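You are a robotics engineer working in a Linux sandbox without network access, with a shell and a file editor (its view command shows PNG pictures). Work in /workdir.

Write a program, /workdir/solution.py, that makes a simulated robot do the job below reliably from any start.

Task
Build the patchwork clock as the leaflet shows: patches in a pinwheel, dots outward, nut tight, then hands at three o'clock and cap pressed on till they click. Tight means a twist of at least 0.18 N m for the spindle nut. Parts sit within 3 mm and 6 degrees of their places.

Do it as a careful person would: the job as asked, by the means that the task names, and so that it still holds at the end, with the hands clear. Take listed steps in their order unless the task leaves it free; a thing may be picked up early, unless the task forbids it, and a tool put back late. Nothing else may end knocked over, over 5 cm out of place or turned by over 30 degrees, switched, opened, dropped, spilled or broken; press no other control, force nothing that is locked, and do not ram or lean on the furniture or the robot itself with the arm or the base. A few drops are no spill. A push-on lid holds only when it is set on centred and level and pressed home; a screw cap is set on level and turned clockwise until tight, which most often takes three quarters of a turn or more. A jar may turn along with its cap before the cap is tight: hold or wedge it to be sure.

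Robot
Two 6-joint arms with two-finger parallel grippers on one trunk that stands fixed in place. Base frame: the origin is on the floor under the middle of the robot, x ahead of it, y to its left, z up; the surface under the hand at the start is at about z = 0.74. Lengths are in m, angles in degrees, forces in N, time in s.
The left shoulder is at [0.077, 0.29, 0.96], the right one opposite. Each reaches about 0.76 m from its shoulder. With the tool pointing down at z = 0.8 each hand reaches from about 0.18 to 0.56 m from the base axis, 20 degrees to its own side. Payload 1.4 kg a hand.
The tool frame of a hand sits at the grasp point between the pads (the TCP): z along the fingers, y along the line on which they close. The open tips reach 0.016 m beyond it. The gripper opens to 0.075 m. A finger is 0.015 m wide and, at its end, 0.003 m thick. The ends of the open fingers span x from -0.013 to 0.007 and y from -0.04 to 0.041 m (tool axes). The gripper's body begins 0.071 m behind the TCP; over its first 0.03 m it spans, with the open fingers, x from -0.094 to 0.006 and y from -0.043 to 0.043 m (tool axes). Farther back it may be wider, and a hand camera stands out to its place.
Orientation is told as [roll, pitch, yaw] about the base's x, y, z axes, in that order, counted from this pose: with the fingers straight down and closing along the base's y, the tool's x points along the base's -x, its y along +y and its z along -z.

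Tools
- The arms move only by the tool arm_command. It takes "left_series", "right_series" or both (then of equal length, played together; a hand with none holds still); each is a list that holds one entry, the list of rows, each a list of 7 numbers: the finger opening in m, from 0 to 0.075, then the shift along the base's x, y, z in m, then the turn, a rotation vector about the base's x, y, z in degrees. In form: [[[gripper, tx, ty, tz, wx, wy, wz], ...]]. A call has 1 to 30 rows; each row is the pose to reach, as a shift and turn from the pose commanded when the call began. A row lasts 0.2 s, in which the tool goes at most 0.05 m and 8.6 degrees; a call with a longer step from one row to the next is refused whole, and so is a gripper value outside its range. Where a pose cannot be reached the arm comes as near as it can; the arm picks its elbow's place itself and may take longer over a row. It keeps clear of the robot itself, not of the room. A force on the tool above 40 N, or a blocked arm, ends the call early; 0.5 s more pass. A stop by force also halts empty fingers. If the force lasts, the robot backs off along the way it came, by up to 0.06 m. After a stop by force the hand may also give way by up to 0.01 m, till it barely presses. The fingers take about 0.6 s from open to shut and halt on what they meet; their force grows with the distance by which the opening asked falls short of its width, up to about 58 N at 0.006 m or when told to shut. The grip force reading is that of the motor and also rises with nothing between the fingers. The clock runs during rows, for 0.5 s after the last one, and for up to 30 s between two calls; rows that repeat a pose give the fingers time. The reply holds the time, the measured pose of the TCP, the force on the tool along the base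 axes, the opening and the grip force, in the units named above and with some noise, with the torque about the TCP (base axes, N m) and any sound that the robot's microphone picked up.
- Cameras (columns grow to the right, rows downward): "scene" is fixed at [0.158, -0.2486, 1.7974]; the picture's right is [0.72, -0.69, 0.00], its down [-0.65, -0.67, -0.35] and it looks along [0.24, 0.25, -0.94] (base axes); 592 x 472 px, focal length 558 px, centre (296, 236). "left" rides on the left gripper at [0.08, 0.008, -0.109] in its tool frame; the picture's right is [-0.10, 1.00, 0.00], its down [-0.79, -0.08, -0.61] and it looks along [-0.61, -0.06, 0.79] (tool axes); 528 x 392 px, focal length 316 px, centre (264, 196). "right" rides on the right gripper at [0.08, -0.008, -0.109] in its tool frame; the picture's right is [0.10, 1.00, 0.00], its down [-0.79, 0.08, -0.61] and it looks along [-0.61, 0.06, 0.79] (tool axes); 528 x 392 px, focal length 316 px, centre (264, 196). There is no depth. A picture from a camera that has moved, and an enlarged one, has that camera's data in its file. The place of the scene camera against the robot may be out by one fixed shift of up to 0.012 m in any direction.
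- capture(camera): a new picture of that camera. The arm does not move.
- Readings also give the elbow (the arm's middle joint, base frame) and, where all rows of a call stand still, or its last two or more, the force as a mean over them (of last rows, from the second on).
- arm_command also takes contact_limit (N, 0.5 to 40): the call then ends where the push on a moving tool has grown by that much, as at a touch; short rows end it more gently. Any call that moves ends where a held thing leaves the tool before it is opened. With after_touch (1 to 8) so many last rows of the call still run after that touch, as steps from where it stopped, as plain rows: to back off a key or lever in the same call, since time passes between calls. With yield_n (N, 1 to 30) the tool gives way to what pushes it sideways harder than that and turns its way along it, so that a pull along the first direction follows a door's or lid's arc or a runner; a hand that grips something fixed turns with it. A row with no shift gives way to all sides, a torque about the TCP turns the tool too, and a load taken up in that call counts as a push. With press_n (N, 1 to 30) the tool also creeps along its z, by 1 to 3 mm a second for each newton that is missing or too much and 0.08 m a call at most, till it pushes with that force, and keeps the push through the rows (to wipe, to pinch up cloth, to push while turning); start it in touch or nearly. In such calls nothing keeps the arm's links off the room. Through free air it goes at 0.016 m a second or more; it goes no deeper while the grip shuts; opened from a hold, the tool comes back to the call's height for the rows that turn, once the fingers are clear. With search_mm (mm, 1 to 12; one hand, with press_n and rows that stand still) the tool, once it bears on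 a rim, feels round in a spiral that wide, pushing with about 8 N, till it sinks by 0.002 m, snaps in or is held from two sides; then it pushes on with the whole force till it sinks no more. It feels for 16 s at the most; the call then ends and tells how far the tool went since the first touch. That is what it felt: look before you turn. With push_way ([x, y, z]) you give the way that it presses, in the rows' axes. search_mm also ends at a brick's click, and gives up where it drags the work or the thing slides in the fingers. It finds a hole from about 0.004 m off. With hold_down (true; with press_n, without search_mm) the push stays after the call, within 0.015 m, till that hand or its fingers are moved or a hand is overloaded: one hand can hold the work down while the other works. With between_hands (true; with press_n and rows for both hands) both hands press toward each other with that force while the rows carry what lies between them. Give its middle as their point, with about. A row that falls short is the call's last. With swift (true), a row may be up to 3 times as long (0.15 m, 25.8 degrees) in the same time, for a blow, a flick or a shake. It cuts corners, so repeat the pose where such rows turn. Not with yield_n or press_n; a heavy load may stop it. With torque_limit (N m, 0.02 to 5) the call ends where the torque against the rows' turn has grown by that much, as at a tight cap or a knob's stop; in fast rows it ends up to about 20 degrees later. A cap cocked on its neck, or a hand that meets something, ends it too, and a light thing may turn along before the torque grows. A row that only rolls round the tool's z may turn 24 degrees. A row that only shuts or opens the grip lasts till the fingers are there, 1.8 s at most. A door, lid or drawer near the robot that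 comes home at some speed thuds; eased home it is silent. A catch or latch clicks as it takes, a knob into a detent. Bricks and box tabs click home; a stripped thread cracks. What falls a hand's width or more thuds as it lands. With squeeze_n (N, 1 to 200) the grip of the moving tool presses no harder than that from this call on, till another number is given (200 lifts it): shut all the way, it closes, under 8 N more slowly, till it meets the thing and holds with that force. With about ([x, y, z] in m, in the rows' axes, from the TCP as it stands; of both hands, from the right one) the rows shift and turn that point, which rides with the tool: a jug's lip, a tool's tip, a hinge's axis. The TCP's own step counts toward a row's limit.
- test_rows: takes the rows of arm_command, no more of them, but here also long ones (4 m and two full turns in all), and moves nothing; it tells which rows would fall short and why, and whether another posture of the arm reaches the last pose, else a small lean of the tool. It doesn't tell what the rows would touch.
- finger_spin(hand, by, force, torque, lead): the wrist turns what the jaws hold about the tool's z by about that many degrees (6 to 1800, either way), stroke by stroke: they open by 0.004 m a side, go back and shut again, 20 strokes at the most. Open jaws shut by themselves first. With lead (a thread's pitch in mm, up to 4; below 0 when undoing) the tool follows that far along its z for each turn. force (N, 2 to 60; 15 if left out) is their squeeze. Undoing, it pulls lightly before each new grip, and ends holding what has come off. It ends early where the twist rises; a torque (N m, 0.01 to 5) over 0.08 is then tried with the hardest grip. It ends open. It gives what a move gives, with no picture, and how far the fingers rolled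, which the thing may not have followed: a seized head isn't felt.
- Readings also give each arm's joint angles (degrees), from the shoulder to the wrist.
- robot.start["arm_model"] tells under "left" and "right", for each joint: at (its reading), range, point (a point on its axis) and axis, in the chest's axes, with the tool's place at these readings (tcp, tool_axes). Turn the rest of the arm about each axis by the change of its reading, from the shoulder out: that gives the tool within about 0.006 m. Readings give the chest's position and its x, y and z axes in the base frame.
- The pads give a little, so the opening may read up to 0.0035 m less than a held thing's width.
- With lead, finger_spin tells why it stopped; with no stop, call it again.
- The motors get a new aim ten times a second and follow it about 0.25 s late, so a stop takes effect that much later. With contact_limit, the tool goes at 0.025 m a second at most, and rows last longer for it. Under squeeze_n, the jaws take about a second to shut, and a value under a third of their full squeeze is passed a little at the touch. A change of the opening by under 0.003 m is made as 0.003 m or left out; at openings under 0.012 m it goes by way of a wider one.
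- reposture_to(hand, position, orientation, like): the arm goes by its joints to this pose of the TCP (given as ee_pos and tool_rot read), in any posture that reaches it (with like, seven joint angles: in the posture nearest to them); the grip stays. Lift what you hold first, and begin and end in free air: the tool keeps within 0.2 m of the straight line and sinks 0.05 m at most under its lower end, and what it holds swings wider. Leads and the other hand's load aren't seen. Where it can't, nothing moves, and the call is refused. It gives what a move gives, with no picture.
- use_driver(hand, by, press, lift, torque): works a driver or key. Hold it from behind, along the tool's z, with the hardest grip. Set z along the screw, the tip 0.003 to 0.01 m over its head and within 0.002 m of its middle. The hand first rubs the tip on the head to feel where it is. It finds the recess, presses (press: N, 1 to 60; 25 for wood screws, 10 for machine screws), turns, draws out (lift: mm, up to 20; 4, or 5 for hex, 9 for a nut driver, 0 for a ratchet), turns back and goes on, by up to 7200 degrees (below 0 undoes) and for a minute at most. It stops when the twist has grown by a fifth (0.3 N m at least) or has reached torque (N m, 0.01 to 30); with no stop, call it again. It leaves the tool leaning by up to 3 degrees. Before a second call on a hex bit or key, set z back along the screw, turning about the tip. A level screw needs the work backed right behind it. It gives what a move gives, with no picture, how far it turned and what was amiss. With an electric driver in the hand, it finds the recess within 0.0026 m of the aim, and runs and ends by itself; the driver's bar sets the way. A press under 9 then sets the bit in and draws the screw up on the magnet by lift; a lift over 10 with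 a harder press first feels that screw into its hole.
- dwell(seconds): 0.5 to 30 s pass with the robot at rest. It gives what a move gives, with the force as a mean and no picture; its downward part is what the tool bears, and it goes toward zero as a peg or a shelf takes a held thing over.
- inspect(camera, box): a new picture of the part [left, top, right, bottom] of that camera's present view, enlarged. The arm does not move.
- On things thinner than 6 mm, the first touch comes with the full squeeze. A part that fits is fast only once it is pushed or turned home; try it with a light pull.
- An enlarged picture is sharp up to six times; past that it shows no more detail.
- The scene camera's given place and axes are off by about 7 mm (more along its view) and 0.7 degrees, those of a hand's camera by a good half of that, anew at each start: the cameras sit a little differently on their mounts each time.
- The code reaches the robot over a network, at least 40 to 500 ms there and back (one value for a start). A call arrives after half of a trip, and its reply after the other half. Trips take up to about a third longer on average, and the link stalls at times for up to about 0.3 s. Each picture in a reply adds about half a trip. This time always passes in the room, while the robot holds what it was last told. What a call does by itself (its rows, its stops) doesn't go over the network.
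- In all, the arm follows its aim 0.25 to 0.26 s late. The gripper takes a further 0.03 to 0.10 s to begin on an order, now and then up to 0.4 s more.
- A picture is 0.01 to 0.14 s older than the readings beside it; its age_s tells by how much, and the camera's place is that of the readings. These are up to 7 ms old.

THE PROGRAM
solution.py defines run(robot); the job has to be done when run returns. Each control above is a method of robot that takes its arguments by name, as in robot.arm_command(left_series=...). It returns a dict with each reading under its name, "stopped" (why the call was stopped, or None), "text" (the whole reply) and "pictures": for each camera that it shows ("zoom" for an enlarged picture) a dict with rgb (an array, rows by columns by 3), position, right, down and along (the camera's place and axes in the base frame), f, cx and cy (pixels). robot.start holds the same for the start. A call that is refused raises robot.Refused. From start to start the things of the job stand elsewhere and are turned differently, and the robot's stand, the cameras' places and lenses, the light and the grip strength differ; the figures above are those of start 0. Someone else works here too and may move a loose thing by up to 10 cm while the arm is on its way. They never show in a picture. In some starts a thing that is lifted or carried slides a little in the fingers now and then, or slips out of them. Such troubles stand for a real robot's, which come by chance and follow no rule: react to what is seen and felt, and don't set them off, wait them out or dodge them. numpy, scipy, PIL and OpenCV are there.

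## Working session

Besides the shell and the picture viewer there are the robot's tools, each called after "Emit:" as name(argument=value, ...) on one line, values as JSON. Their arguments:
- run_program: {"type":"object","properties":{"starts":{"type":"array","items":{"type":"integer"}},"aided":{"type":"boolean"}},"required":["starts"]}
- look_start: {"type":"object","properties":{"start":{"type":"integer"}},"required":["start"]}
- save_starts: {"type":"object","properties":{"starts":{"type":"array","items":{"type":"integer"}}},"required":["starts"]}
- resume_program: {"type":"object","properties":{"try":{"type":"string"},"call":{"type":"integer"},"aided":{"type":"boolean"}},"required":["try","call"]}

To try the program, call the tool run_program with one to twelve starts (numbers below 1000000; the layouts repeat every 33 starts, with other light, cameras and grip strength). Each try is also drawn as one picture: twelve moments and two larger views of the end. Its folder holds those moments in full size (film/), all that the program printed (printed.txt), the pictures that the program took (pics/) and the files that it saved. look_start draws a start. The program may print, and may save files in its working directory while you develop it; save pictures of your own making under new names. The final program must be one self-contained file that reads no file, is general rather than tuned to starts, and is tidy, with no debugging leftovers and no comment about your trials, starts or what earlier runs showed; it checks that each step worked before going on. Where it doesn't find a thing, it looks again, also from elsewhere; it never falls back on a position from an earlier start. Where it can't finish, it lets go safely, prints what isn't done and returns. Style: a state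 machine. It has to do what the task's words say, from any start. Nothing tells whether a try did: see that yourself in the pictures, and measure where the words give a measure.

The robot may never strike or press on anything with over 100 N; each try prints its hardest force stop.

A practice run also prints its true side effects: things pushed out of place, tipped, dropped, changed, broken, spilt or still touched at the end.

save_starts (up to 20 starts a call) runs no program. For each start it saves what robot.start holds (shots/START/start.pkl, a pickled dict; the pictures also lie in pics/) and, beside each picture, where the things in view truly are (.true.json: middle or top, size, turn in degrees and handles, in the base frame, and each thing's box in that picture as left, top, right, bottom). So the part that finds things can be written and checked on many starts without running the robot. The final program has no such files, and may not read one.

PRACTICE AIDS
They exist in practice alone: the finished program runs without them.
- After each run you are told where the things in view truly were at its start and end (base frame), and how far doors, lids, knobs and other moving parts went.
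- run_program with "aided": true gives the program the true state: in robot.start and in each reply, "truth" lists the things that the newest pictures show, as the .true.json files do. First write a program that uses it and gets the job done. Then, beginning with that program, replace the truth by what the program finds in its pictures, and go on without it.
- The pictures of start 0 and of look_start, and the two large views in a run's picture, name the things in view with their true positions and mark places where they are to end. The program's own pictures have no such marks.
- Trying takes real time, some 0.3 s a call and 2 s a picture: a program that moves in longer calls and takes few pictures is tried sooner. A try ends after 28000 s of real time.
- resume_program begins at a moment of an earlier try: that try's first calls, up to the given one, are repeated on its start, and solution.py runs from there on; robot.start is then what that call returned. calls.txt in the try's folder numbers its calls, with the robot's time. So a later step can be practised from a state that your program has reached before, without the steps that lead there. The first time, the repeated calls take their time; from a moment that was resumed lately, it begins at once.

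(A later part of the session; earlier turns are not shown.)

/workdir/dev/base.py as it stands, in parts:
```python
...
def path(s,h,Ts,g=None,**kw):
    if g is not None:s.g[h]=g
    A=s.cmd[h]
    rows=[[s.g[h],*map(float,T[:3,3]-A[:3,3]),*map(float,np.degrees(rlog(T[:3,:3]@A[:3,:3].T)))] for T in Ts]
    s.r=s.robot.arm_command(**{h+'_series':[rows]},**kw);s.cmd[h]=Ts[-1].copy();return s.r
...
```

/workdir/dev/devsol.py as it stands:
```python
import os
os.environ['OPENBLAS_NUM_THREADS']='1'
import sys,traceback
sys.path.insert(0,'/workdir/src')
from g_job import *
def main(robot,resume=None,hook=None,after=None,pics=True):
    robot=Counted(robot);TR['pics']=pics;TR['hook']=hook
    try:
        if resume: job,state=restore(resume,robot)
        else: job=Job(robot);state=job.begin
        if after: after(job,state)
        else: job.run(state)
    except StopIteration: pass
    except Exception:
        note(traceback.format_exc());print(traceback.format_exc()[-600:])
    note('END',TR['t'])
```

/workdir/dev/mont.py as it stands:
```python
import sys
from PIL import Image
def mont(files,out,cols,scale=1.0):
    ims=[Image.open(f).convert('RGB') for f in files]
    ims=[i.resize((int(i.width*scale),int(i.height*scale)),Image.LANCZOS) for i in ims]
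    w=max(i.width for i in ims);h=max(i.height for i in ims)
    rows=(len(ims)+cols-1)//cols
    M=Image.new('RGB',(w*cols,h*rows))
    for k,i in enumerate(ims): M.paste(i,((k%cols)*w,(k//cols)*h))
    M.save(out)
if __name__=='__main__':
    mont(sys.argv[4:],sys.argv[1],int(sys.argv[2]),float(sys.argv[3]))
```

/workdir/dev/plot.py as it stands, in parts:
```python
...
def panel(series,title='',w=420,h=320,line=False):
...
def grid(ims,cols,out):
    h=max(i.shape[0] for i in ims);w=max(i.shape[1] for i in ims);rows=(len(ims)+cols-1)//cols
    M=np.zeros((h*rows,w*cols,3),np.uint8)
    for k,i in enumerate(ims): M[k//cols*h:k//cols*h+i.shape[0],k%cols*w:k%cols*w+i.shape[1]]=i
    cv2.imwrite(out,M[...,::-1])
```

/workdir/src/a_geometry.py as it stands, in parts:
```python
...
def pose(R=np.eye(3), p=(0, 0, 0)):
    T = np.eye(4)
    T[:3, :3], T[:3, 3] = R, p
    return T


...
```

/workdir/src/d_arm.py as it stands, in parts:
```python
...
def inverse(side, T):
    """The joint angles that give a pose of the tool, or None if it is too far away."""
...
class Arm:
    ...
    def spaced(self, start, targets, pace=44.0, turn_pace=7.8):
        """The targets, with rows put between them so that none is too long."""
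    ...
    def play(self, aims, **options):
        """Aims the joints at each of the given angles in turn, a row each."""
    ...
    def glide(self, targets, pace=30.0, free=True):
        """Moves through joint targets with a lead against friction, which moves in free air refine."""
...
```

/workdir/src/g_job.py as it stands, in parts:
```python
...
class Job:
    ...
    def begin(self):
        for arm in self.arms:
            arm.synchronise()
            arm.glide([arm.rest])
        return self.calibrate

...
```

```bash
cd /workdir; cat runs/014_start1/trace.txt | cut -c1-200 | head -150
```

```text
[0] STATE begin t 0.00 cpu 0.76
[4] STATE calibrate t 6.50 cpu 0.79
[18] mount 6 [ 0.02  0.72 -3.87] [0.08 0.11 0.21]
[33] mount 6 [-1.33  0.01  3.51] [0.11 0.21 0.42]
[33] offsets [431.12  -1.67  -0.04   1.41   0.52  -0.06   0.77   0.81   2.39   0.97  -0.15  -0.14   0.     0.91   0.17  -0.15  -0.75  -0.34  -2.8   -0.45  -0.17  -0.11] [0.8  0.99 0.57 0.56 0.39 0.47]
[33] calibrated 12 2.86 [ 5.62 -4.2  -3.3  -4.05] [430.61  -1.16 769.47] 1.51
[33] STATE survey t 65.80 cpu 4.61
[36] identify centre square False 0.73 1.00 -2.53 [ 428.64 -120.61  737.6 ] 0.50
[37] identify strip 1 False 0.92 1.00 3.68 [ 551.64 -196.05  749.78] 0.53
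[38] identify strip 2 False 0.88 0.69 3.42 [ 562.33 -130.01  749.53] 0.54
[39] identify strip 2 False 0.91 0.58 4.90 [ 560.09 -278.23  751.24] 1.42
[40] identify strip 2 False 0.95 1.00 4.77 [ 478.15 -253.15  750.88] 0.41
[41] identify cap False 0.32 0.91 -4.35 [339.54 162.1  737.71] 17.11
[41] identify red patch False 0.81 0.82 -4.59 [355.27 151.9  745.88] 16.31
[43] identify nut False 0.74 1.00 5.76 [ 457.7  -200.11  746.31] 2.51
[44] identify minute hand False 0.91 1.00 -6.24 [ 264.32 -241.2   735.31] 1.66
[44] identify hour hand False 0.55 1.00 -45.00 [ 274.   -237.5   697.26] 14.54
[45] identify hour hand False 0.89 1.00 6.05 [ 404.33 -180.58  746.15] 0.68
[48] identify strip 3 False 0.93 1.00 3.59 [ 561.91 -130.97  749.74] 0.70
[49] identify strip 4 False 0.90 0.92 4.34 [ 560.26 -278.64  750.5 ] 1.33
[50] identify yellow patch False 0.80 0.31 -6.36 [569.25 184.57 744.02] 18.52
[51] identify blue patch False 0.83 0.25 -2.68 [565.54 281.78 748.  ] 13.75
[52] identify cap False 0.75 0.47 -10.55 [ 513.32 -334.51  729.71] 2.14
[55] identify cap False 0.81 1.00 4.36 [ 504.79 -330.61  747.32] 25.00
[59] identify teal patch False 0.73 1.00 -2.21 [355.14 242.29 749.15] 16.15
[60] identify yellow patch False 0.41 1.00 -3.95 [566.5  189.18 746.14] 17.53
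[63] identify yellow patch False 0.48 1.00 -0.82 [562.03 190.82 749.73] 19.09
[64] identify blue patch False 0.71 0.71 -2.97 [566.27 295.18 747.26] 12.28
[67] identify yellow patch False 0.58 1.00 -1.40 [564.8  191.92 749.12] 18.86
[67] board 147.13022 2 [456. 226. 746.]
[67] board 268.55414 1 [ 480. -226.  746.]
[67]     centre square [ 428.64 -120.61  753.6 ] 49.67 0.00
[67]     strip 1 [ 551.64 -196.05  753.05] 0.77 0.00
[67]     strip 2 [ 478.15 -253.15  753.05] 4.85 0.00
[67]     strip 3 [ 561.91 -130.97  753.05] 3.73 0.00
[67]     strip 4 [ 560.26 -278.64  753.05] 148.68 0.00
[67]     red patch [353.58 151.9  756.22] -170.44 16.31
[67]     teal patch [353.47 242.31 757.12] 55.20 16.15
[67]     yellow patch [566.74 192.05 756.2 ] -88.33 18.86
[67]     blue patch [567.54 295.1  756.09] 131.24 12.28
[67]     nut [ 457.7  -200.11  750.5 ] 0.00 0.00
[67]     hour hand [ 386.06 -176.12  757.5 ] 166.28 0.00
[67]     minute hand [ 284.09 -264.49  744.5 ] -49.68 0.00
[67]     cap [ 502.85 -329.59  753.67] -2.03 25.00
[67] STATE choose t 100.90 cpu 12.33
[67] PART centre square 1
[67] STATE plan t 100.90 cpu 12.33
[67] plan right 0.25 open 39.00 [-0.26  0.   22.39] q [26.42 46.3  88.78 40.1   2.61 25.03] pitch 6.00
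[67] STATE approach t 100.90 cpu 12.35
[71] approach 0.88 [-4.78 -1.41  1.4  -0.    0.    0.07] [ 1.02  1.51 -3.02 -0.06 -0.49  0.  ]
[71] STATE pick t 110.80 cpu 12.60
[73]   steer [ 0.13  0.88  0.83  0.1  -0.19  0.36]
[75]   steer [-1.19  1.16 -0.55 -0.02  0.1  -0.31]
[77]   steer [ 0.16 -0.19 -0.4  -0.46 -0.29 -0.38]
[80]   held 0.85 0.76 [ 0.14  0.02 -0.1   0.29  0.24 -0.43] w 22.20
[80] STATE carry t 122.60 cpu 12.90
[80] seating right 0.23 open 39.17 [0. 0. 0.]
[80] STATE seat t 122.60 cpu 12.93
[82]   held 0.80 0.74 [ 0.16 -0.04  0.7   0.09  3.73  0.  ] w 22.20
[83]   held 0.81 0.74 [ 0.02  0.02 -0.01 -0.02  0.   -0.05] w 22.20
[84]   seat [ -3.93  -0.14 -79.47  -0.72  -2.69  -0.22] gap 24.47 F [-1.4 -1.   1.9] clock [430.52  -0.91 769.75]
[86]   held 0.81 0.74 [ 0.   -0.03 -0.01  0.03  0.01  0.08] w 22.20
[87]   seat [  3.81   1.6  -68.91   0.88  -1.43   0.15] gap 13.91 F [ 1.7  1.2 -0.3] clock [431.12  -1.05 770.66]
[89]   held 0.81 0.74 [ 0.02 -0.03 -0.02  0.08  0.03  0.12] w 22.20
[90]   seat [  0.63   1.11 -68.78   0.94  -0.7    0.33] gap 13.78 F [-4.1 -1.4 -0.4] clock [431.12  -1.23 770.23]
[92]   held 0.82 0.74 [-0.01  0.03  0.01 -0.08 -0.01 -0.1 ] w 22.20
[93]   seat [  1.71   0.3  -56.     0.34  -0.76  -0.79] gap 1.00 F [5.9 4.2 0.2] clock [432.31  -0.85 771.35]
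[95]   held 0.81 0.74 [ 0.03 -0.02 -0.04  0.07 -0.    0.06] w 22.20
[96]   seat [  0.62   0.53 -55.99   0.58  -0.47   0.08] gap 0.99 F [-4.5 -2.7 -1.9] clock [431.35  -1.49 770.21]
[98]   held 0.81 0.74 [-0.02  0.02  0.04 -0.1   0.02 -0.05] w 22.20
[99]   seat [  0.27   0.21 -55.96   0.42  -0.41   0.03] gap 0.96 F [ 0.3  0.6 -0.3] clock [431.16  -1.31 770.17]
[101]   held 0.81 0.74 [ 0.01 -0.03 -0.04  0.11 -0.04  0.08] w 22.20
[102]   seat [  0.92   0.76 -53.98   0.58  -0.48   0.11] gap -1.02 F [3.9 3.4 0.7] clock [430.82  -0.65 770.12]
[104]   held 0.81 0.74 [ 0.    0.01  0.01 -0.01  0.02 -0.03] w 22.20
[105]   seat [  0.07   0.06 -53.96   0.46  -0.27   0.09] gap -1.04 F [ 3.1  1.  -0.1] clock [431.16  -1.17 770.17]
[107]   held 0.82 0.74 [-0.02  0.04  0.04 -0.13 -0.01 -0.13] w 22.20
[108]   seat [ -0.74  -0.59 -53.94   0.21  -0.09  -0.07] gap -1.06 F [1.2 0.  0.3] clock [430.61  -0.92 769.97]
[110]   held 0.83 0.74 [ 0.02 -0.01 -0.03  0.02  0.04  0.04] w 22.20
[111]   seat [ -0.61  -0.5  -53.95   0.25  -0.16  -0.02] gap -1.05 F [ 0.1 -0.6  0.1] clock [430.38  -0.67 769.99]
[113]   held 0.83 0.74 [ 0.   -0.01 -0.01  0.07 -0.03  0.06] w 22.20
[114]   seat [  0.89   0.72 -53.98   0.55  -0.49   0.04] gap -1.02 F [-1.  -1.   0.4] clock [430.57  -0.58 770.14]
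[116]   held 0.81 0.74 [ 0.01  0.01 -0.01 -0.01 -0.02 -0.04] w 22.20
[117]   seat [  0.54   0.41 -53.97   0.5   -0.36   0.03] gap -1.03 F [ 1.2  1.7 -0.1] clock [430.64  -0.66 770.17]
[119]   held 0.81 0.74 [-0.02  0.01  0.04 -0.07  0.03 -0.02] w 22.20
[120]   seat [ -0.19  -0.15 -53.98   0.27  -0.26  -0.03] gap -1.02 F [3.9 2.7 0.9] clock [431.34  -1.41 770.12]
[122]   held 0.82 0.74 [-0.01  0.    0.01 -0.01  0.    0.  ] w 22.20
[123]   seat [ -1.64  -1.28 -53.44   0.06   0.09  -0.03] gap -1.56 F [-2.5 -1.4 -0.7] clock [430.69  -1.35 769.77]
[125]   held 0.82 0.74 [-0.    0.01 -0.   -0.01 -0.02 -0.04] w 22.20
[126]   seat [ -1.15  -0.91 -51.52   0.17  -0.11  -0.08] gap -3.48 F [1.5 2.2 0.9] clock [431.68  -2.17 769.88]
[128]   held 0.82 0.74 [ 0.   -0.01  0.   -0.01  0.02  0.04] w 22.20
[129]   seat [ -1.18  -0.91 -50.72   0.15  -0.1   -0.04] gap -4.28 F [1.2 2.  0.4] clock [431.72  -1.61 770.07]
[131]   held 0.82 0.74 [ 0.17 -0.05 -0.43  0.11 -0.26  0.14] w 22.20
[132]   seat [ -0.62  -0.59 -48.41   0.4   -0.1    0.12] gap -6.59 F [0.4 0.5 0.4] clock [431.33  -1.85 770.06]
[134]   held 0.81 0.74 [ 0.03 -0.02 -0.06  0.   -0.04  0.06] w 21.80
[135]   seat [ -1.39  -0.96 -45.55   0.39   0.11   0.19] gap -9.45 F [2.4 3.2 1.6] clock [431.17  -2.04 769.75]
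[137]   held 0.78 0.74 [-0.    0.01 -0.   -0.02 -0.01 -0.03] w 21.80
[138]   seat [ -0.78  -0.9  -41.81   0.4   -0.14   0.14] gap -13.19 F [-2.2 -1.   0.8] clock [430.66  -1.22 769.83]
[140]   held 0.85 0.71 [-0.2   0.02  0.27 -0.03 -0.13  0.01] w 22.20
[141]   seat [  0.32   0.67 -33.59   1.02  -0.64   0.16] gap -21.41 F [-5.9 -4.4 -1. ] clock [430.47  -0.37 770.19]
[143]   held 0.83 0.64 [ 0.08 -0.04 -0.23  0.08 -0.19  0.09] w 21.80
[144]   seat [  0.23   0.53 -27.89   1.2   -0.67   0.24] gap -27.11 F [ 0.6 -0.2  0.1] clock [430.71  -1.19 769.92]
[146]   held 0.82 0.65 [-0.   -0.01 -0.01  0.03 -0.04 -0.04] w 21.80
[147]   seat [ -1.18  -0.68 -25.06   1.06  -0.46   0.2 ] gap -29.94 F [0.1 1.5 0.7] clock [430.54  -1.3  769.93]
[149]   held 0.79 0.64 [-0.02  0.    0.05 -0.03  0.01  0.04] w 21.80
[150]   seat [ -1.42  -0.7  -23.08   0.73  -0.73   0.11] gap -31.92 F [1.  0.9 0.3] clock [429.95  -0.53 769.8 ]
[152]   held 0.78 0.64 [ 0.01 -0.01 -0.03  0.02  0.02  0.01] w 21.80
[153]   seat [ -0.86  -0.55 -19.67   0.77  -0.95   0.1 ] gap -35.33 F [0.7 0.6 0. ] clock [430.05  -0.71 769.94]
[155]   held 0.84 0.59 [ 0.01  0.05  0.09 -0.14  0.79 -0.08] w 21.80
[156]   seat [-1.42 -0.4  -7.36  0.24 -1.27 -0.42] gap -47.64 F [ 0.8  1.3 -1. ] clock [429.09  -0.52 770.51]
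[158]   held 0.77 0.32 [-0.17  0.27  0.21 -0.7   0.54 -0.41] w 21.80
[159]   seat [-2.    0.11  1.37 -0.49 -0.7  -0.09] gap -56.37 F [2.8 2.7 0.2] clock [428.41  -0.39 770.17]
[159] STATE release t 185.70 cpu 15.97
[164] RESULT centre square 0.87 [ 1.46 -0.43 -2.36 -0.1  -0.26 -0.41]
[164] STATE choose t 191.60 cpu 16.09
[164] PART strip 1 1
[164] STATE plan t 191.60 cpu 16.10
[164] plan right 0.33 open 38.60 [-1.03  0.   18.31] q [10.86 61.55 58.42 48.97 -1.94 -7.98] pitch 12.00
[164] STATE approach t 191.60 cpu 16.15
[167] approach 0.93 [ 0.24  3.08  0.    0.   -0.    0.08] [ 1.12  0.13 -1.44  0.01 -0.7   0.  ]
[167] STATE pick t 196.80 cpu 16.32
[169]   steer [-6.52  1.28 -5.93  0.1   1.24 -0.25]
[171]   steer [-1.7  -0.77 -4.64 -0.63  0.04 -0.4 ]
[173]   steer [-0.04  0.29 -3.2  -0.29 -0.21 -0.27]
[175]   steer [-1.61  0.01 -1.82 -0.46  0.21 -0.18]
[177]   steer [-0.54 -0.04 -1.85 -0.42  0.   -0.19]
[179]   steer [ 4.47  2.96  5.54  0.46 -0.89  0.43]
[181]   steer [ 3.56  0.96  4.4  -0.2  -0.65  0.25]
[183]   steer [ 0.92  0.4   3.24 -0.34 -0.08  0.22]
[185]   steer [ 2.13  0.3   1.9  -0.41 -0.24  0.3 ]
[187]   steer [-0.33 -0.27 -2.19 -0.47  0.49  0.19]
[189]   steer [ 0.83  0.4   3.4  -0.27  0.07  0.33]
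[191]   steer [ 0.3   0.28  2.61 -0.36  0.1   0.34]
[193]   steer [ 1.03  0.42  1.38 -0.37  0.05  0.31]
[195]   steer [ 0.64  0.01  0.08 -0.49  0.18  0.19]
[198]   held 0.91 0.72 [ 0.2  -0.17 -0.43  0.74  0.31 -0.12] w 21.50
[198] STATE carry t 228.50 cpu 17.21
[198] seating right 0.25 open 38.90 [ 0.  40.5  0. ]
[198] STATE seat t 228.50 cpu 17.26
[200]   held 0.84 0.65 [-0.23  0.05  0.42 -0.28 -0.04  0.22] w 21.50
[201]   held 0.84 0.65 [-0.01 -0.   -0.    0.03  0.03 -0.  ] w 21.50
[202]   seat [  4.59   2.74 -17.67   0.73  -0.71   0.84] gap 11.67 F [-1.  -1.9  0.4] clock [429.37  -0.82 770.2 ]
[204]   held 0.83 0.66 [-0.01  0.01  0.03 -0.11  0.02  0.06] w 21.50
[205]   seat [  2.52   1.36 -17.66   0.43  -0.37   0.28] gap 11.66 F [-0.3  1.   0.4] clock [428.75  -0.36 770.42]
[207]   held 0.84 0.65 [ 0.02  0.   -0.04 -0.01  0.07 -0.01] w 21.50
[208]   seat [  2.46   1.45 -17.7    0.51  -0.35   0.28] gap 11.70 F [-4.7 -2.6 -0.1] clock [428.91  -0.55 770.34]
[210]   held 0.81 0.66 [ 0.01  0.01  0.02 -0.11 -0.07  0.02] w 21.50
[211]   seat [  1.42   1.41 -17.99   0.49  -0.21   0.3 ] gap 11.99 F [-1.9 -2.9 -0.6] clock [428.99  -0.68 770.24]
[213]   held 0.88 0.65 [-0.05 -0.01 -0.02  0.1   0.19 -0.04] w 21.50
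[214]   seat [ -0.43  -0.32 -18.08   0.32   0.25   0.25] gap 12.08 F [ 1.8  2.  -0.4] clock [429.01  -0.87 770.23]
[216]   held 0.84 0.60 [-0.06  0.04  0.15 -0.28 -0.18  0.05] w 21.50
```

```bash
cd /workdir && tail -n +150 runs/014_start1/trace.txt | grep -v held | cut -c1-120; grep -E "RESULT|approach [0-9]|plan [lr]|seating|staging|offsets|TROU|stalled|missing|lost" runs/014_start2/trace.txt; cat > dev/dm.py <<'E'
import sys,glob,os
from mont import mont
# dm.py rundir from to [pattern] [step]
d=glob.glob('/workdir/runs/'+sys.argv[1])[0];a,b=int(sys.argv[2]),int(sys.argv[3]);pat=sys.argv[4] if len(sys.argv)>4 else ''
F=[f for f in sorted(glob.glob(d+'/dbg/*.jpg')) if a<=int(os.path.basename(f).split('_')[0])<=b and pat in os.path.basename(f)]
n=int(sys.argv[5]) if len(sys.argv)>5 else 9
if len(F)>n: F=[F[round(i*(len(F)-1)/(n-1))] for i in range(n)]
mont(F,'/workdir/dev/m1.png',3 if n<=9 else 4,1.0 if n<=9 else .75)
E
python3 dev/dm.py 014_start1 157 234
```

```text
[217]   seat [ -1.23  -2.05 -11.41  -0.05  -0.07   0.25] gap 5.41 F [3.  3.2 1. ] clock [428.93  -0.98 770.25]
[220]   seat [  0.03  -0.5  -11.38   0.24  -0.24   0.27] gap 5.38 F [1.6 1.  0.8] clock [428.65  -0.84 770.05]
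[223]   seat [ 0.16 -0.13 -8.07  0.91 -0.4   0.18] gap 2.07 F [5.1 3.8 0.2] clock [428.19   0.07 770.19]
[226]   seat [ 0.51  0.14 -4.46  1.38 -0.12  0.2 ] gap -1.54 F [3.4 3.9 1.1] clock [428.16  -0.19 770.21]
[229]   seat [-0.06 -0.38 -0.2   0.28 -0.77 -0.06] gap -5.80 F [-1.3 -1.  -0.3] clock [428.04   0.19 770.31]
[229] STATE release t 256.50 cpu 18.66
[234] RESULT strip 1 0.93 [ 0.13 -0.07  0.14  0.62  0.31 -0.11]
[234] STATE choose t 262.40 cpu 18.80
[234] END 262.40
[33] offsets [444.18  64.22  -0.04   2.42   2.01  -0.     0.8    1.67   0.25  -1.87   0.22  -0.03   0.08   1.59   0.51  -0.47  -2.07   0.19   0.2    0.23   0.08  -0.11] [1.88 0.46 0.94 0.72 0.43 0.71]
[63] offsets [445.02  63.48  -0.05   2.23   1.98   0.28   0.43   1.8    0.36  -1.9    0.14  -0.05   0.09   1.53   0.66  -0.71  -1.95   0.12  -0.09  -0.03  -0.01  -0.15] [0.99 0.63 0.98 0.65 0.42 0.61]
[100] plan right 1.47 open 39.00 [ 0.    1.81 23.04] q [ 25.53  50.39  80.83  37.16 -12.   -40.26] pitch 18.00
[104] approach 0.93 [-4.42 -2.55  2.85 -0.   -0.   -0.59] [ 4.71 -0.88 -5.06 -0.86 -1.28  0.  ]
[117] seating right 1.80 open 39.44 [0. 0. 0.]
[193] stalled
[198] RESULT centre square 0.90 [ 1.79  0.13 -2.53 -0.07 -0.86 -1.34]
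[198] plan right 1.64 open 38.60 [ 0.26 -0.   17.89] q [  20.54   69.34   42.78   71.94   -5.75 -110.1 ] pitch 6.00
[201] approach 0.96 [-0.04  2.35 -0.   -0.    0.    0.31] [ 0.12 -0.91 -1.58 -0.92  0.42  0.  ]
[226] seating right 1.54 open 38.67 [ -0.  -40.5   0. ]
[377] RESULT strip 1 0.96 [-0.31  0.02  0.13  0.33  0.51  0.41]
```

View /workdir/dev/m1.png

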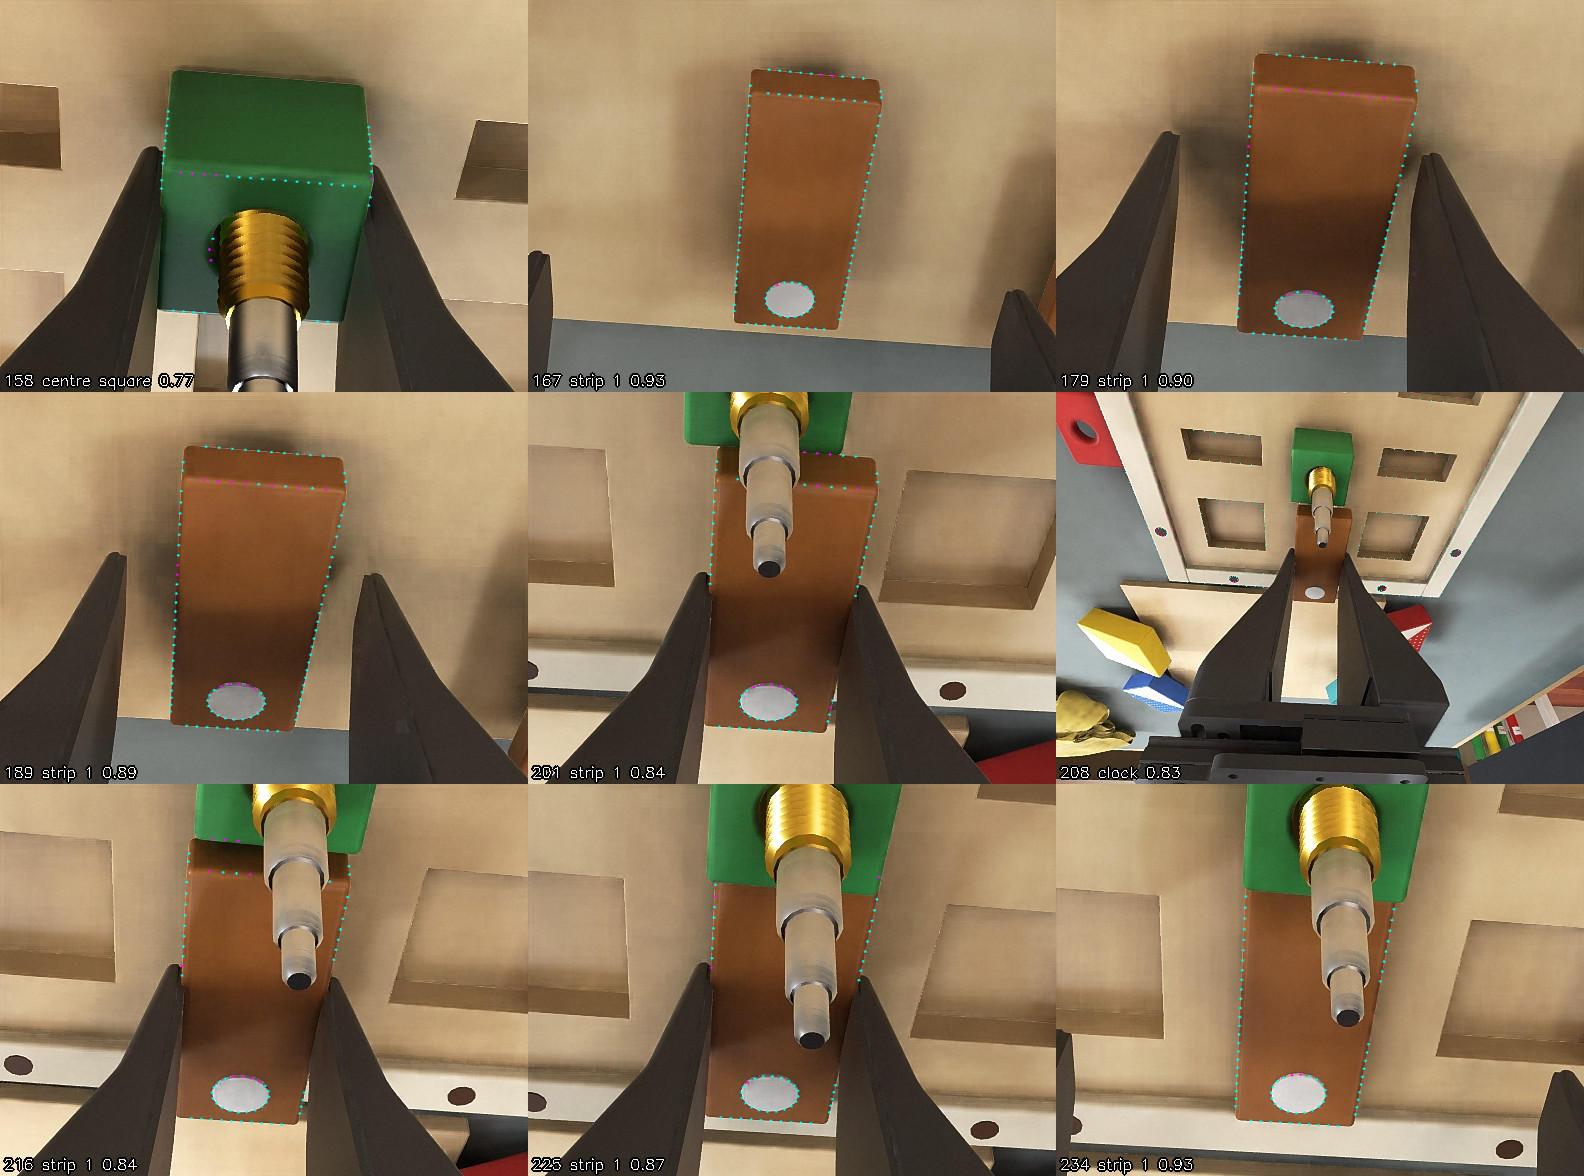

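```bash
cd /workdir && grep -E "  seat" runs/014_start2/trace.txt | cut -c1-110 | sed 's/  */ /g'
```

```text
[121] seat [ -0.04 -6.42 -58.42 0.04 -0.75 0.84] gap 3.42 F [-1.5 -0.6 -1.6] clock [444.51 63.33 771.
[124] seat [ -1.86 0.49 -59.23 0.78 -1.17 0.38] gap 4.23 F [4.1 3.3 0.6] clock [443.28 64.07 771.39]
[127] seat [ 1.21 -0.47 -58.06 1.18 -1.05 -0.08] gap 3.06 F [0.9 0.5 0.3] clock [444.38 63.35 771.45]
[130] seat [ -0.39 0.61 -57.59 1.1 -1.04 0.14] gap 2.59 F [-4.3 -3.4 -1.5] clock [444.35 63.75 771.
[133] seat [ -0.24 -0.3 -58.14 0.8 -1.16 0.01] gap 3.14 F [-3.2 -3.2 -1.1] clock [444.12 63.67 771.
[136] seat [ 1.11 2.48 -53.8 1.59 -1.36 0.2 ] gap -1.20 F [1.6 2.6 0.9] clock [444.36 63.88 770.94
[139] seat [ 1.56 2.97 -52.02 1.69 -1.46 0.18] gap -2.98 F [3.5 2.8 1.4] clock [444.42 63.76 770.8 
[142] seat [ 1.5 3.05 -47.47 1.27 -1.08 -0.32] gap -7.53 F [8.3 7. 4.8] clock [444.41 64.06 770.18
[145] seat [ 1.4 3.02 -47.48 1.22 -1.03 -0.31] gap -7.52 F [5.2 4.7 5.6] clock [444.69 63.95 769.89
[148] seat [ 1.31 2.88 -47.45 1.15 -1.07 -0.42] gap -7.55 F [5.2 4.9 4. ] clock [444.51 64.13 769.91
[151] seat [ 1.22 2.74 -47.45 1.12 -1.06 -0.4 ] gap -7.55 F [2.3 2. 2.4] clock [444.62 64.32 769.9 
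[154] seat [ 1.16 2.57 -47.45 1.15 -1.08 -0.35] gap -7.55 F [-0.7 -0.1 1.8] clock [444.72 63.92 769
[157] seat [ 1.08 2.48 -47.43 1.11 -1.09 -0.37] gap -7.57 F [2.6 2.1 3.3] clock [444.55 63.99 769.61
[160] seat [ 0.36 0.93 -43.5 0.89 -1.05 -0.36] gap -11.50 F [3.4 4. 1.4] clock [444.87 63.71 770.0
[163] seat [ -0.96 -0.87 -41.35 0.51 -0.77 -0.37] gap -13.65 F [2.2 2.5 0.9] clock [445.09 63.48 769.7
[166] seat [ -0.64 -0.5 -39.39 0.65 -0.94 -0.32] gap -15.61 F [-3.2 -2.7 0. ] clock [445.38 63.26 76
[169] seat [ -0.35 1.62 -32.06 1.38 -0.95 0.09] gap -22.94 F [5. 4.3 1.2] clock [444.35 64.21 770.2
[172] seat [ -0.31 0.07 -28.62 1.29 -0.91 0.01] gap -26.38 F [5.5 4. 1. ] clock [443.87 64.43 770.1
[175] seat [ -0.36 -0.04 -27.46 0.71 -0.3 0. ] gap -27.54 F [6.4 5.5 5.5] clock [444.13 63.84 769.7
[178] seat [ -0.38 -0.12 -27.45 0.73 -0.32 0.12] gap -27.55 F [0.3 0.4 3.3] clock [444.16 64.04 769.6
[181] seat [ -0.42 -0.19 -27.44 0.72 -0.3 0.12] gap -27.56 F [0.4 0.5 3.3] clock [444.12 64.08 769.6
[184] seat [ -0.43 -0.25 -27.45 0.71 -0.32 0.22] gap -27.55 F [-0.8 0.1 1.6] clock [444.09 64.1 76
[187] seat [ -0.48 -0.28 -27.44 0.69 -0.37 0.21] gap -27.56 F [-0.5 -1.7 1.3] clock [444.29 63.99 76
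[190] seat [ -0.47 -0.36 -27.46 0.67 -0.35 0.15] gap -27.54 F [-0.4 -1.5 2.1] clock [444.39 63.92 76
[193] seat [ -0.55 -0.45 -27.43 0.66 -0.31 0.18] gap -27.57 F [-2.3 -2.4 2. ] clock [444.32 64.18 76
[231] seat [ 0.14 5.18 -16.6 1.36 -1.12 1.47] gap 10.60 F [-6. -4.3 -1. ] clock [440.32 65.99 771
[234] seat [ 6.36 0.83 -8.97 0.96 -0.99 -0.3 ] gap 2.97 F [ 2. 2. -0.9] clock [443.55 65.14 770.51]
[237] seat [-1.26 -1.48 -8.61 0.65 0.77 -0.35] gap 2.61 F [-0.6 -1. 0.3] clock [443.16 64.73 770.24]
[240] seat [ 0.94 0.67 -8.81 1.12 0.37 -0.3 ] gap 2.81 F [-1.4 -1.4 -1.6] clock [443.1 65.37 770.11]
[243] seat [ 0.95 0.73 -8.86 1.15 0.27 -0.31] gap 2.86 F [-5.2 -4.1 -0.1] clock [443.4 65.04 770.23]
[246] seat [-0.03 -0.11 -8.77 0.95 0.57 -0.31] gap 2.77 F [3.2 2.8 0.3] clock [443.23 64.97 770.3 ]
[249] seat [ 1.88 2.13 -6.78 1.34 0.32 -0.27] gap 0.78 F [ 0.3 -0.4 1.9] clock [443.79 64.7 770.21]
[252] seat [ 1.87 1.98 -6.66 1.27 0.44 -0.28] gap 0.66 F [3.8 3. 2.4] clock [443.47 64.69 770.19]
[255] seat [ 1.86 1.93 -6.66 1.24 0.49 -0.27] gap 0.66 F [2.9 2.5 2.4] clock [443.29 65. 770.32]
[258] seat [ 1.77 1.83 -6.65 1.17 0.45 -0.29] gap 0.65 F [3.8 2.4 1.8] clock [443.14 65.05 770.26]
[261] seat [ 1.72 1.81 -6.66 1.18 0.43 -0.31] gap 0.66 F [7.6 5.6 3. ] clock [442.95 64.95 770.29]
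[264] seat [ 1.69 1.78 -6.65 1.13 0.4 -0.32] gap 0.65 F [2.8 2.9 2.3] clock [442.76 65.23 770.29]
[267] seat [ 1.66 1.78 -6.67 1.13 0.39 -0.32] gap 0.67 F [4.2 4.6 2.4] clock [442.97 65.12 770.31]
[270] seat [ 1.64 1.73 -6.64 1.08 0.39 -0.34] gap 0.64 F [2.5 1.2 2.3] clock [443.05 65.18 770.19]
[273] seat [ 1.62 1.72 -6.65 1.08 0.36 -0.33] gap 0.65 F [3.4 2.9 2.6] clock [443.13 65.06 770.18]
[276] seat [ 1.63 1.67 -6.63 1.04 0.37 -0.34] gap 0.63 F [4.3 2.7 2.4] clock [442.98 65.11 770.22]
[279] seat [ 1.6 1.64 -6.62 1.04 0.37 -0.35] gap 0.62 F [4.4 4.2 3.7] clock [443.08 64.89 770.22]
[282] seat [ 1.59 1.61 -6.64 1.02 0.5 -0.33] gap 0.64 F [6.6 4.7 2.5] clock [443.13 64.78 770.22]
[285] seat [ 1.6 1.64 -6.65 0.99 0.51 -0.34] gap 0.65 F [4.5 5. 3.4] clock [443.16 64.91 770.2 ]
[288] seat [ 1.58 1.51 -6.57 0.94 0.4 -0.35] gap 0.57 F [8.2 6.4 2.8] clock [443.13 64.66 770.2 ]
[291] seat [ 1.55 1.56 -6.64 0.95 0.54 -0.34] gap 0.64 F [6.5 5.6 2.5] clock [443.52 64.36 770.3 ]
[294] seat [ 1.56 1.52 -6.61 0.95 0.54 -0.35] gap 0.61 F [8.5 6. 2.5] clock [443.37 64.35 770.29]
[297] seat [ 1.54 1.53 -6.61 0.89 0.59 -0.35] gap 0.61 F [6.9 6.7 2.3] clock [443.35 64.37 770.31]
[300] seat [ 1.53 1.49 -6.55 0.87 0.51 -0.37] gap 0.55 F [6.9 5.9 2.6] clock [443.2 64.56 770.32]
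[303] seat [ 1.47 1.57 -6.7 0.94 0.61 -0.37] gap 0.70 F [6. 6.1 3. ] clock [443.23 64.58 770.31]
[306] seat [ 1.44 1.53 -6.65 0.9 0.65 -0.38] gap 0.65 F [7.2 6.3 4. ] clock [443.19 64.55 770.36]
[309] seat [ 1.43 1.52 -6.66 0.91 0.64 -0.39] gap 0.66 F [7.4 5.5 3.7] clock [443.29 64.53 770.24]
[312] seat [ 1.44 1.44 -6.58 0.85 0.51 -0.4 ] gap 0.58 F [7.1 6. 3.5] clock [443.26 64.5 770.29]
[315] seat [ 1.42 1.48 -6.62 0.85 0.59 -0.4 ] gap 0.62 F [7.2 7.2 3.9] clock [443.29 64.54 770.36]
[318] seat [ 1.43 1.42 -6.57 0.8 0.6 -0.39] gap 0.57 F [9.5 7.3 3.2] clock [443.32 64.38 770.27]
[321] seat [ 1.44 1.4 -6.58 0.81 0.61 -0.38] gap 0.58 F [6.1 5.4 2.7] clock [443.14 64.77 770.39]
[324] seat [ 1.42 1.39 -6.58 0.81 0.64 -0.37] gap 0.58 F [3.9 3.4 2.6] clock [443.17 65.12 770.15]
[327] seat [ 1.41 1.4 -6.63 0.83 0.69 -0.38] gap 0.63 F [4.2 4.2 2.9] clock [443.08 65.21 770.13]
[330] seat [ 1.39 1.38 -6.63 0.81 0.71 -0.37] gap 0.63 F [1.7 2.4 3. ] clock [443.24 65.17 770.11]
[333] seat [ 1.39 1.33 -6.59 0.79 0.65 -0.38] gap 0.59 F [3.3 2.5 2.8] clock [443.22 65.15 770.12]
[336] seat [ 0.83 0.58 -6.3 0.58 0.3 -0.39] gap 0.30 F [3.8 3.6 0.8] clock [443.02 64.76 770. ]
[339] seat [ 0.22 0.86 -6.47 0.67 0.61 -0.35] gap 0.47 F [4.8 5.2 0.9] clock [443.32 64.35 769.95]
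[342] seat [ 0.88 0.56 -6.08 0.58 0.32 -0.36] gap 0.08 F [ 0.7 -1.2 0.4] clock [443.48 64.49 769.89]
[345] seat [ 0.73 0.71 -6.15 0.64 0.55 -0.36] gap 0.15 F [-3.2 -2. -0.1] clock [443.78 64.78 769.98]
[348] seat [ 0.73 0.72 -6.16 0.63 0.57 -0.36] gap 0.16 F [3.1 1.9 0.2] clock [443.88 64.38 769.99]
[351] seat [ 0.74 0.73 -6.16 0.64 0.57 -0.36] gap 0.16 F [ 2.9 2.2 -0.1] clock [443.61 64.7 770. ]
[354] seat [ 0.86 0.92 -5.79 0.66 0.59 -0.36] gap -0.21 F [3.4 4.4 1.3] clock [443.71 64.59 770.02]
[357] seat [ 0.72 0.73 -5.82 0.68 0.75 -0.4 ] gap -0.18 F [1.9 2. 1.2] clock [444.12 64.23 770.01]
[360] seat [ 0.76 0.81 -5.77 0.66 0.8 -0.38] gap -0.23 F [3.6 3.4 0.9] clock [444.44 64.03 770.09]
[363] seat [ 0.5 0.32 -5.53 0.51 0.39 -0.37] gap -0.47 F [3.5 3.9 0.7] clock [444.14 64.23 770.05]
[366] seat [ 0.09 0.08 -5.53 0.52 0.47 -0.37] gap -0.47 F [0.9 1. 1. ] clock [443.78 64.39 770.06]
[369] seat [ 0.19 -0.27 -4.06 -0.6 -0.33 -0.33] gap -1.94 F [ 1.4 2. -0.7] clock [444.24 63.94 770.21]
[372] seat [ 0.22 0.21 -0.52 -0.1 -0.41 -0.3 ] gap -5.48 F [-3.2 -2.7 -0.1] clock [444.27 63.94 769.78]
```

```bash
cd /workdir && cat > solution.py <<'E'
import sys; sys.path.insert(0,'/workdir/dev')
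from devsol import *
def after(job,state):
    job.begin();arm=job.arms[0];out=[];rng=np.random.default_rng(int(arm.first_picture['position'][0]*1e4))
    home=inverse(1,pose(rz(-30)@ry(-8)@DOWN,(450,60,900)));arm.glide([home])
    A0=BREAKAWAY.mean(0);DB=FRICTION.mean(0);bias=(FRICTION[0]-FRICTION[1])/2
    for i in range(400):
        q=arm.q;mode=['p1','p2','d1','d2','d3'][i%5];grp=(i//5)%4
        act=np.array([[0,0,0,1,1,1],[0,1,0,0,0,0],[0,0,0,1,1,1],[1,1,1,1,1,1]][grp])
        sg=np.where(rng.random(6)<0.5+(home-q)/5,1,-1)*act;d=sg*np.exp(rng.uniform(np.log(.05),np.log(.8),6))
        if mode=='p1': rows=[q,q+sg*(np.where(sg>0,*BREAKAWAY))+d/PULSE_GAIN,q+d]
        if mode=='p2': a=q+sg*(np.where(sg>0,*FRICTION))*1.05+d*1.1;rows=[q,a,a,q+d]
        if mode=='d1': rows=[q+d+act*(bias+A0*k*(-1)**n) for n,k in enumerate([1.2,2.2,2.2,2.0,1.8,1.6,1.4,1.2,1.0,.7,0])]
        if mode=='d2': rows=[q+d+act*(bias+DB*k*(-1)**n) for n,k in enumerate([1.4,1.35,1.2,1.05,.9,.7]) for _ in(0,1)]+[q+d]
        if mode=='d3': rows=[q+d+act*(bias+A0*k*(-1)**n) for n,k in enumerate([1.5,3,3,2.7,2.4,2.1,1.8,1.5,1.2,.8,0])]
        try: arm.play(rows)
        except job.robot.Refused: continue
        out.append((mode,grp,d,arm.q-q,len(arm.spaced(q,rows))-len(rows)))
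    pickle.dump(out,open('out.pkl','wb'))
def run(robot): main(robot,after=after)
E
cat > dev/t13.py <<'E'
from dv import *
O=[pickle.load(open(f,'rb')) for f in sorted(glob.glob('../runs/015*/out.pkl'))];ims=[]
for mode in['p1','p2','d1','d2','d3']:
    for G,j in(((0,2),3),((0,2),4),((1,),1),((3,),1),((3,),2),((3,),3)):
        S=[np.array([(x[2][j],x[3][j]) for x in o if x[0]==mode and x[1] in G]).T for o in O]
        ims.append(panel(S,f'{mode} j{j+1} g{G[0]}',290,200))
grid(ims,6,'m1.png')
print(np.std([x[3] for o in O for x in o if x[0]=='p1' and x[1]==1],axis=0))
E
```

```text
(no output)
```

Emit:
run_program(starts=[1,2])

```text
start 1: the program ran to its end; ended at 1403 s after 425 calls; force stops 0; side effects: none; picture: runs/015_start1/film.png
truly, at the start (base frame, m): clock board middle [0.443, -0.009, 0.782], turned -89.0 degrees; clock patch middle [0.357, 0.148, 0.756], turned 98.0 degrees; clock patch middle [0.36, 0.234, 0.757], turned -36.0 degrees; clock patch middle [0.574, 0.178, 0.756], turned -179.0 degrees; clock patch middle [0.576, 0.283, 0.756], turned 41.0 degrees; hour strip middle [0.562, -0.136, 0.753], turned -87.0 degrees; hour strip middle [0.55, -0.202, 0.753], turned -90.0 degrees; hour strip middle [0.558, -0.284, 0.753], turned 58.0 degrees; hour strip middle [0.476, -0.258, 0.753], turned -86.0 degrees; centre square middle [0.423, -0.128, 0.755], turned 49.0 degrees; spindle nut middle [0.458, -0.204, 0.75], turned 125.0 degrees; hour hand middle [0.381, -0.182, 0.757], turned 166.0 degrees; minute hand middle [0.28, -0.267, 0.744], turned -141.0 degrees; clock parts board middle [0.48, -0.23, 0.746], turned -90.0 degrees; patch board middle [0.465, 0.215, 0.743], turned -90.0 degrees
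truly, at the end (base frame, m): clock board middle [0.443, -0.009, 0.782], turned -89.0 degrees; clock patch middle [0.357, 0.148, 0.756], turned 98.0 degrees; clock patch middle [0.36, 0.234, 0.757], turned -36.0 degrees; clock patch middle [0.574, 0.178, 0.756], turned -179.0 degrees; clock patch middle [0.576, 0.283, 0.756], turned 41.0 degrees; hour strip middle [0.558, -0.284, 0.753], turned 58.0 degrees; centre square middle [0.423, -0.128, 0.755], turned 49.0 degrees; spindle nut middle [0.458, -0.204, 0.75], turned 125.0 degrees; hour hand middle [0.381, -0.182, 0.757], turned 166.0 degrees; minute hand middle [0.28, -0.267, 0.744], turned -141.0 degrees; spindle cap middle [0.499, -0.336, 0.752], turned -34.0 degrees; patch board middle [0.465, 0.215, 0.743], turned -90.0 degrees; clock parts board middle [0.48, -0.23, 0.746], turned -90.0 degrees; clock leaflet middle [0.762, -0.081, 0.873], turned -91.0 degrees

start 2: the program ran to its end; ended at 1367 s after 425 calls; force stops 0; side effects: none; picture: runs/015_start2/film.png
truly, at the start (base frame, m): clock board middle [0.457, 0.05, 0.782], turned -90.0 degrees; clock patch middle [0.378, 0.178, 0.758], turned 12.0 degrees; clock patch middle [0.386, 0.313, 0.758], turned -45.0 degrees; clock patch middle [0.556, 0.25, 0.758], turned -147.0 degrees; clock patch middle [0.496, 0.343, 0.758], turned -60.0 degrees; hour strip middle [0.534, -0.095, 0.753], turned 0.0 degrees; hour strip middle [0.55, -0.152, 0.753], turned -90.0 degrees; hour strip middle [0.55, -0.208, 0.753], turned -90.0 degrees; hour strip middle [0.584, -0.28, 0.753], turned 19.0 degrees; centre square middle [0.478, -0.106, 0.755], turned 73.0 degrees; spindle nut middle [0.46, -0.18, 0.75], turned 180.0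 degrees; hour hand middle [0.419, -0.124, 0.75], turned -87.0 degrees; minute hand middle [0.231, -0.169, 0.744], turned -3.0 degrees; spindle cap middle [0.435, -0.266, 0.752], turned -72.0 degrees; patch board middle [0.465, 0.265, 0.743], turned -90.0 degrees; clock parts board middle [0.48, -0.18, 0.746], turned -90.0 degrees
truly, at the end (base frame, m): clock board middle [0.457, 0.05, 0.782], turned -90.0 degrees; clock patch middle [0.378, 0.178, 0.758], turned 12.0 degrees; clock patch middle [0.386, 0.313, 0.758], turned -45.0 degrees; clock patch middle [0.556, 0.25, 0.758], turned -147.0 degrees; clock patch middle [0.496, 0.343, 0.758], turned -60.0 degrees; hour strip middle [0.534, -0.095, 0.753], turned 0.0 degrees; hour strip middle [0.55, -0.152, 0.753], turned -90.0 degrees; hour strip middle [0.55, -0.208, 0.753], turned -90.0 degrees; hour strip middle [0.584, -0.28, 0.753], turned 19.0 degrees; centre square middle [0.478, -0.106, 0.755], turned 73.0 degrees; spindle nut middle [0.46, -0.18, 0.75], turned 180.0 degrees; hour hand middle [0.419, -0.124, 0.75], turned -87.0 degrees; minute hand middle [0.231, -0.169, 0.744], turned -3.0 degrees; spindle cap middle [0.435, -0.266, 0.752], turned -72.0 degrees; patch board middle [0.465, 0.265, 0.743], turned -90.0 degrees; clock parts board middle [0.48, -0.18, 0.746], turned -90.0 degrees
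```

```bash
cd /workdir/dev && python3 t13.py
```

```text
[0.05 0.24 0.11 0.04 0.04 0.03]
```

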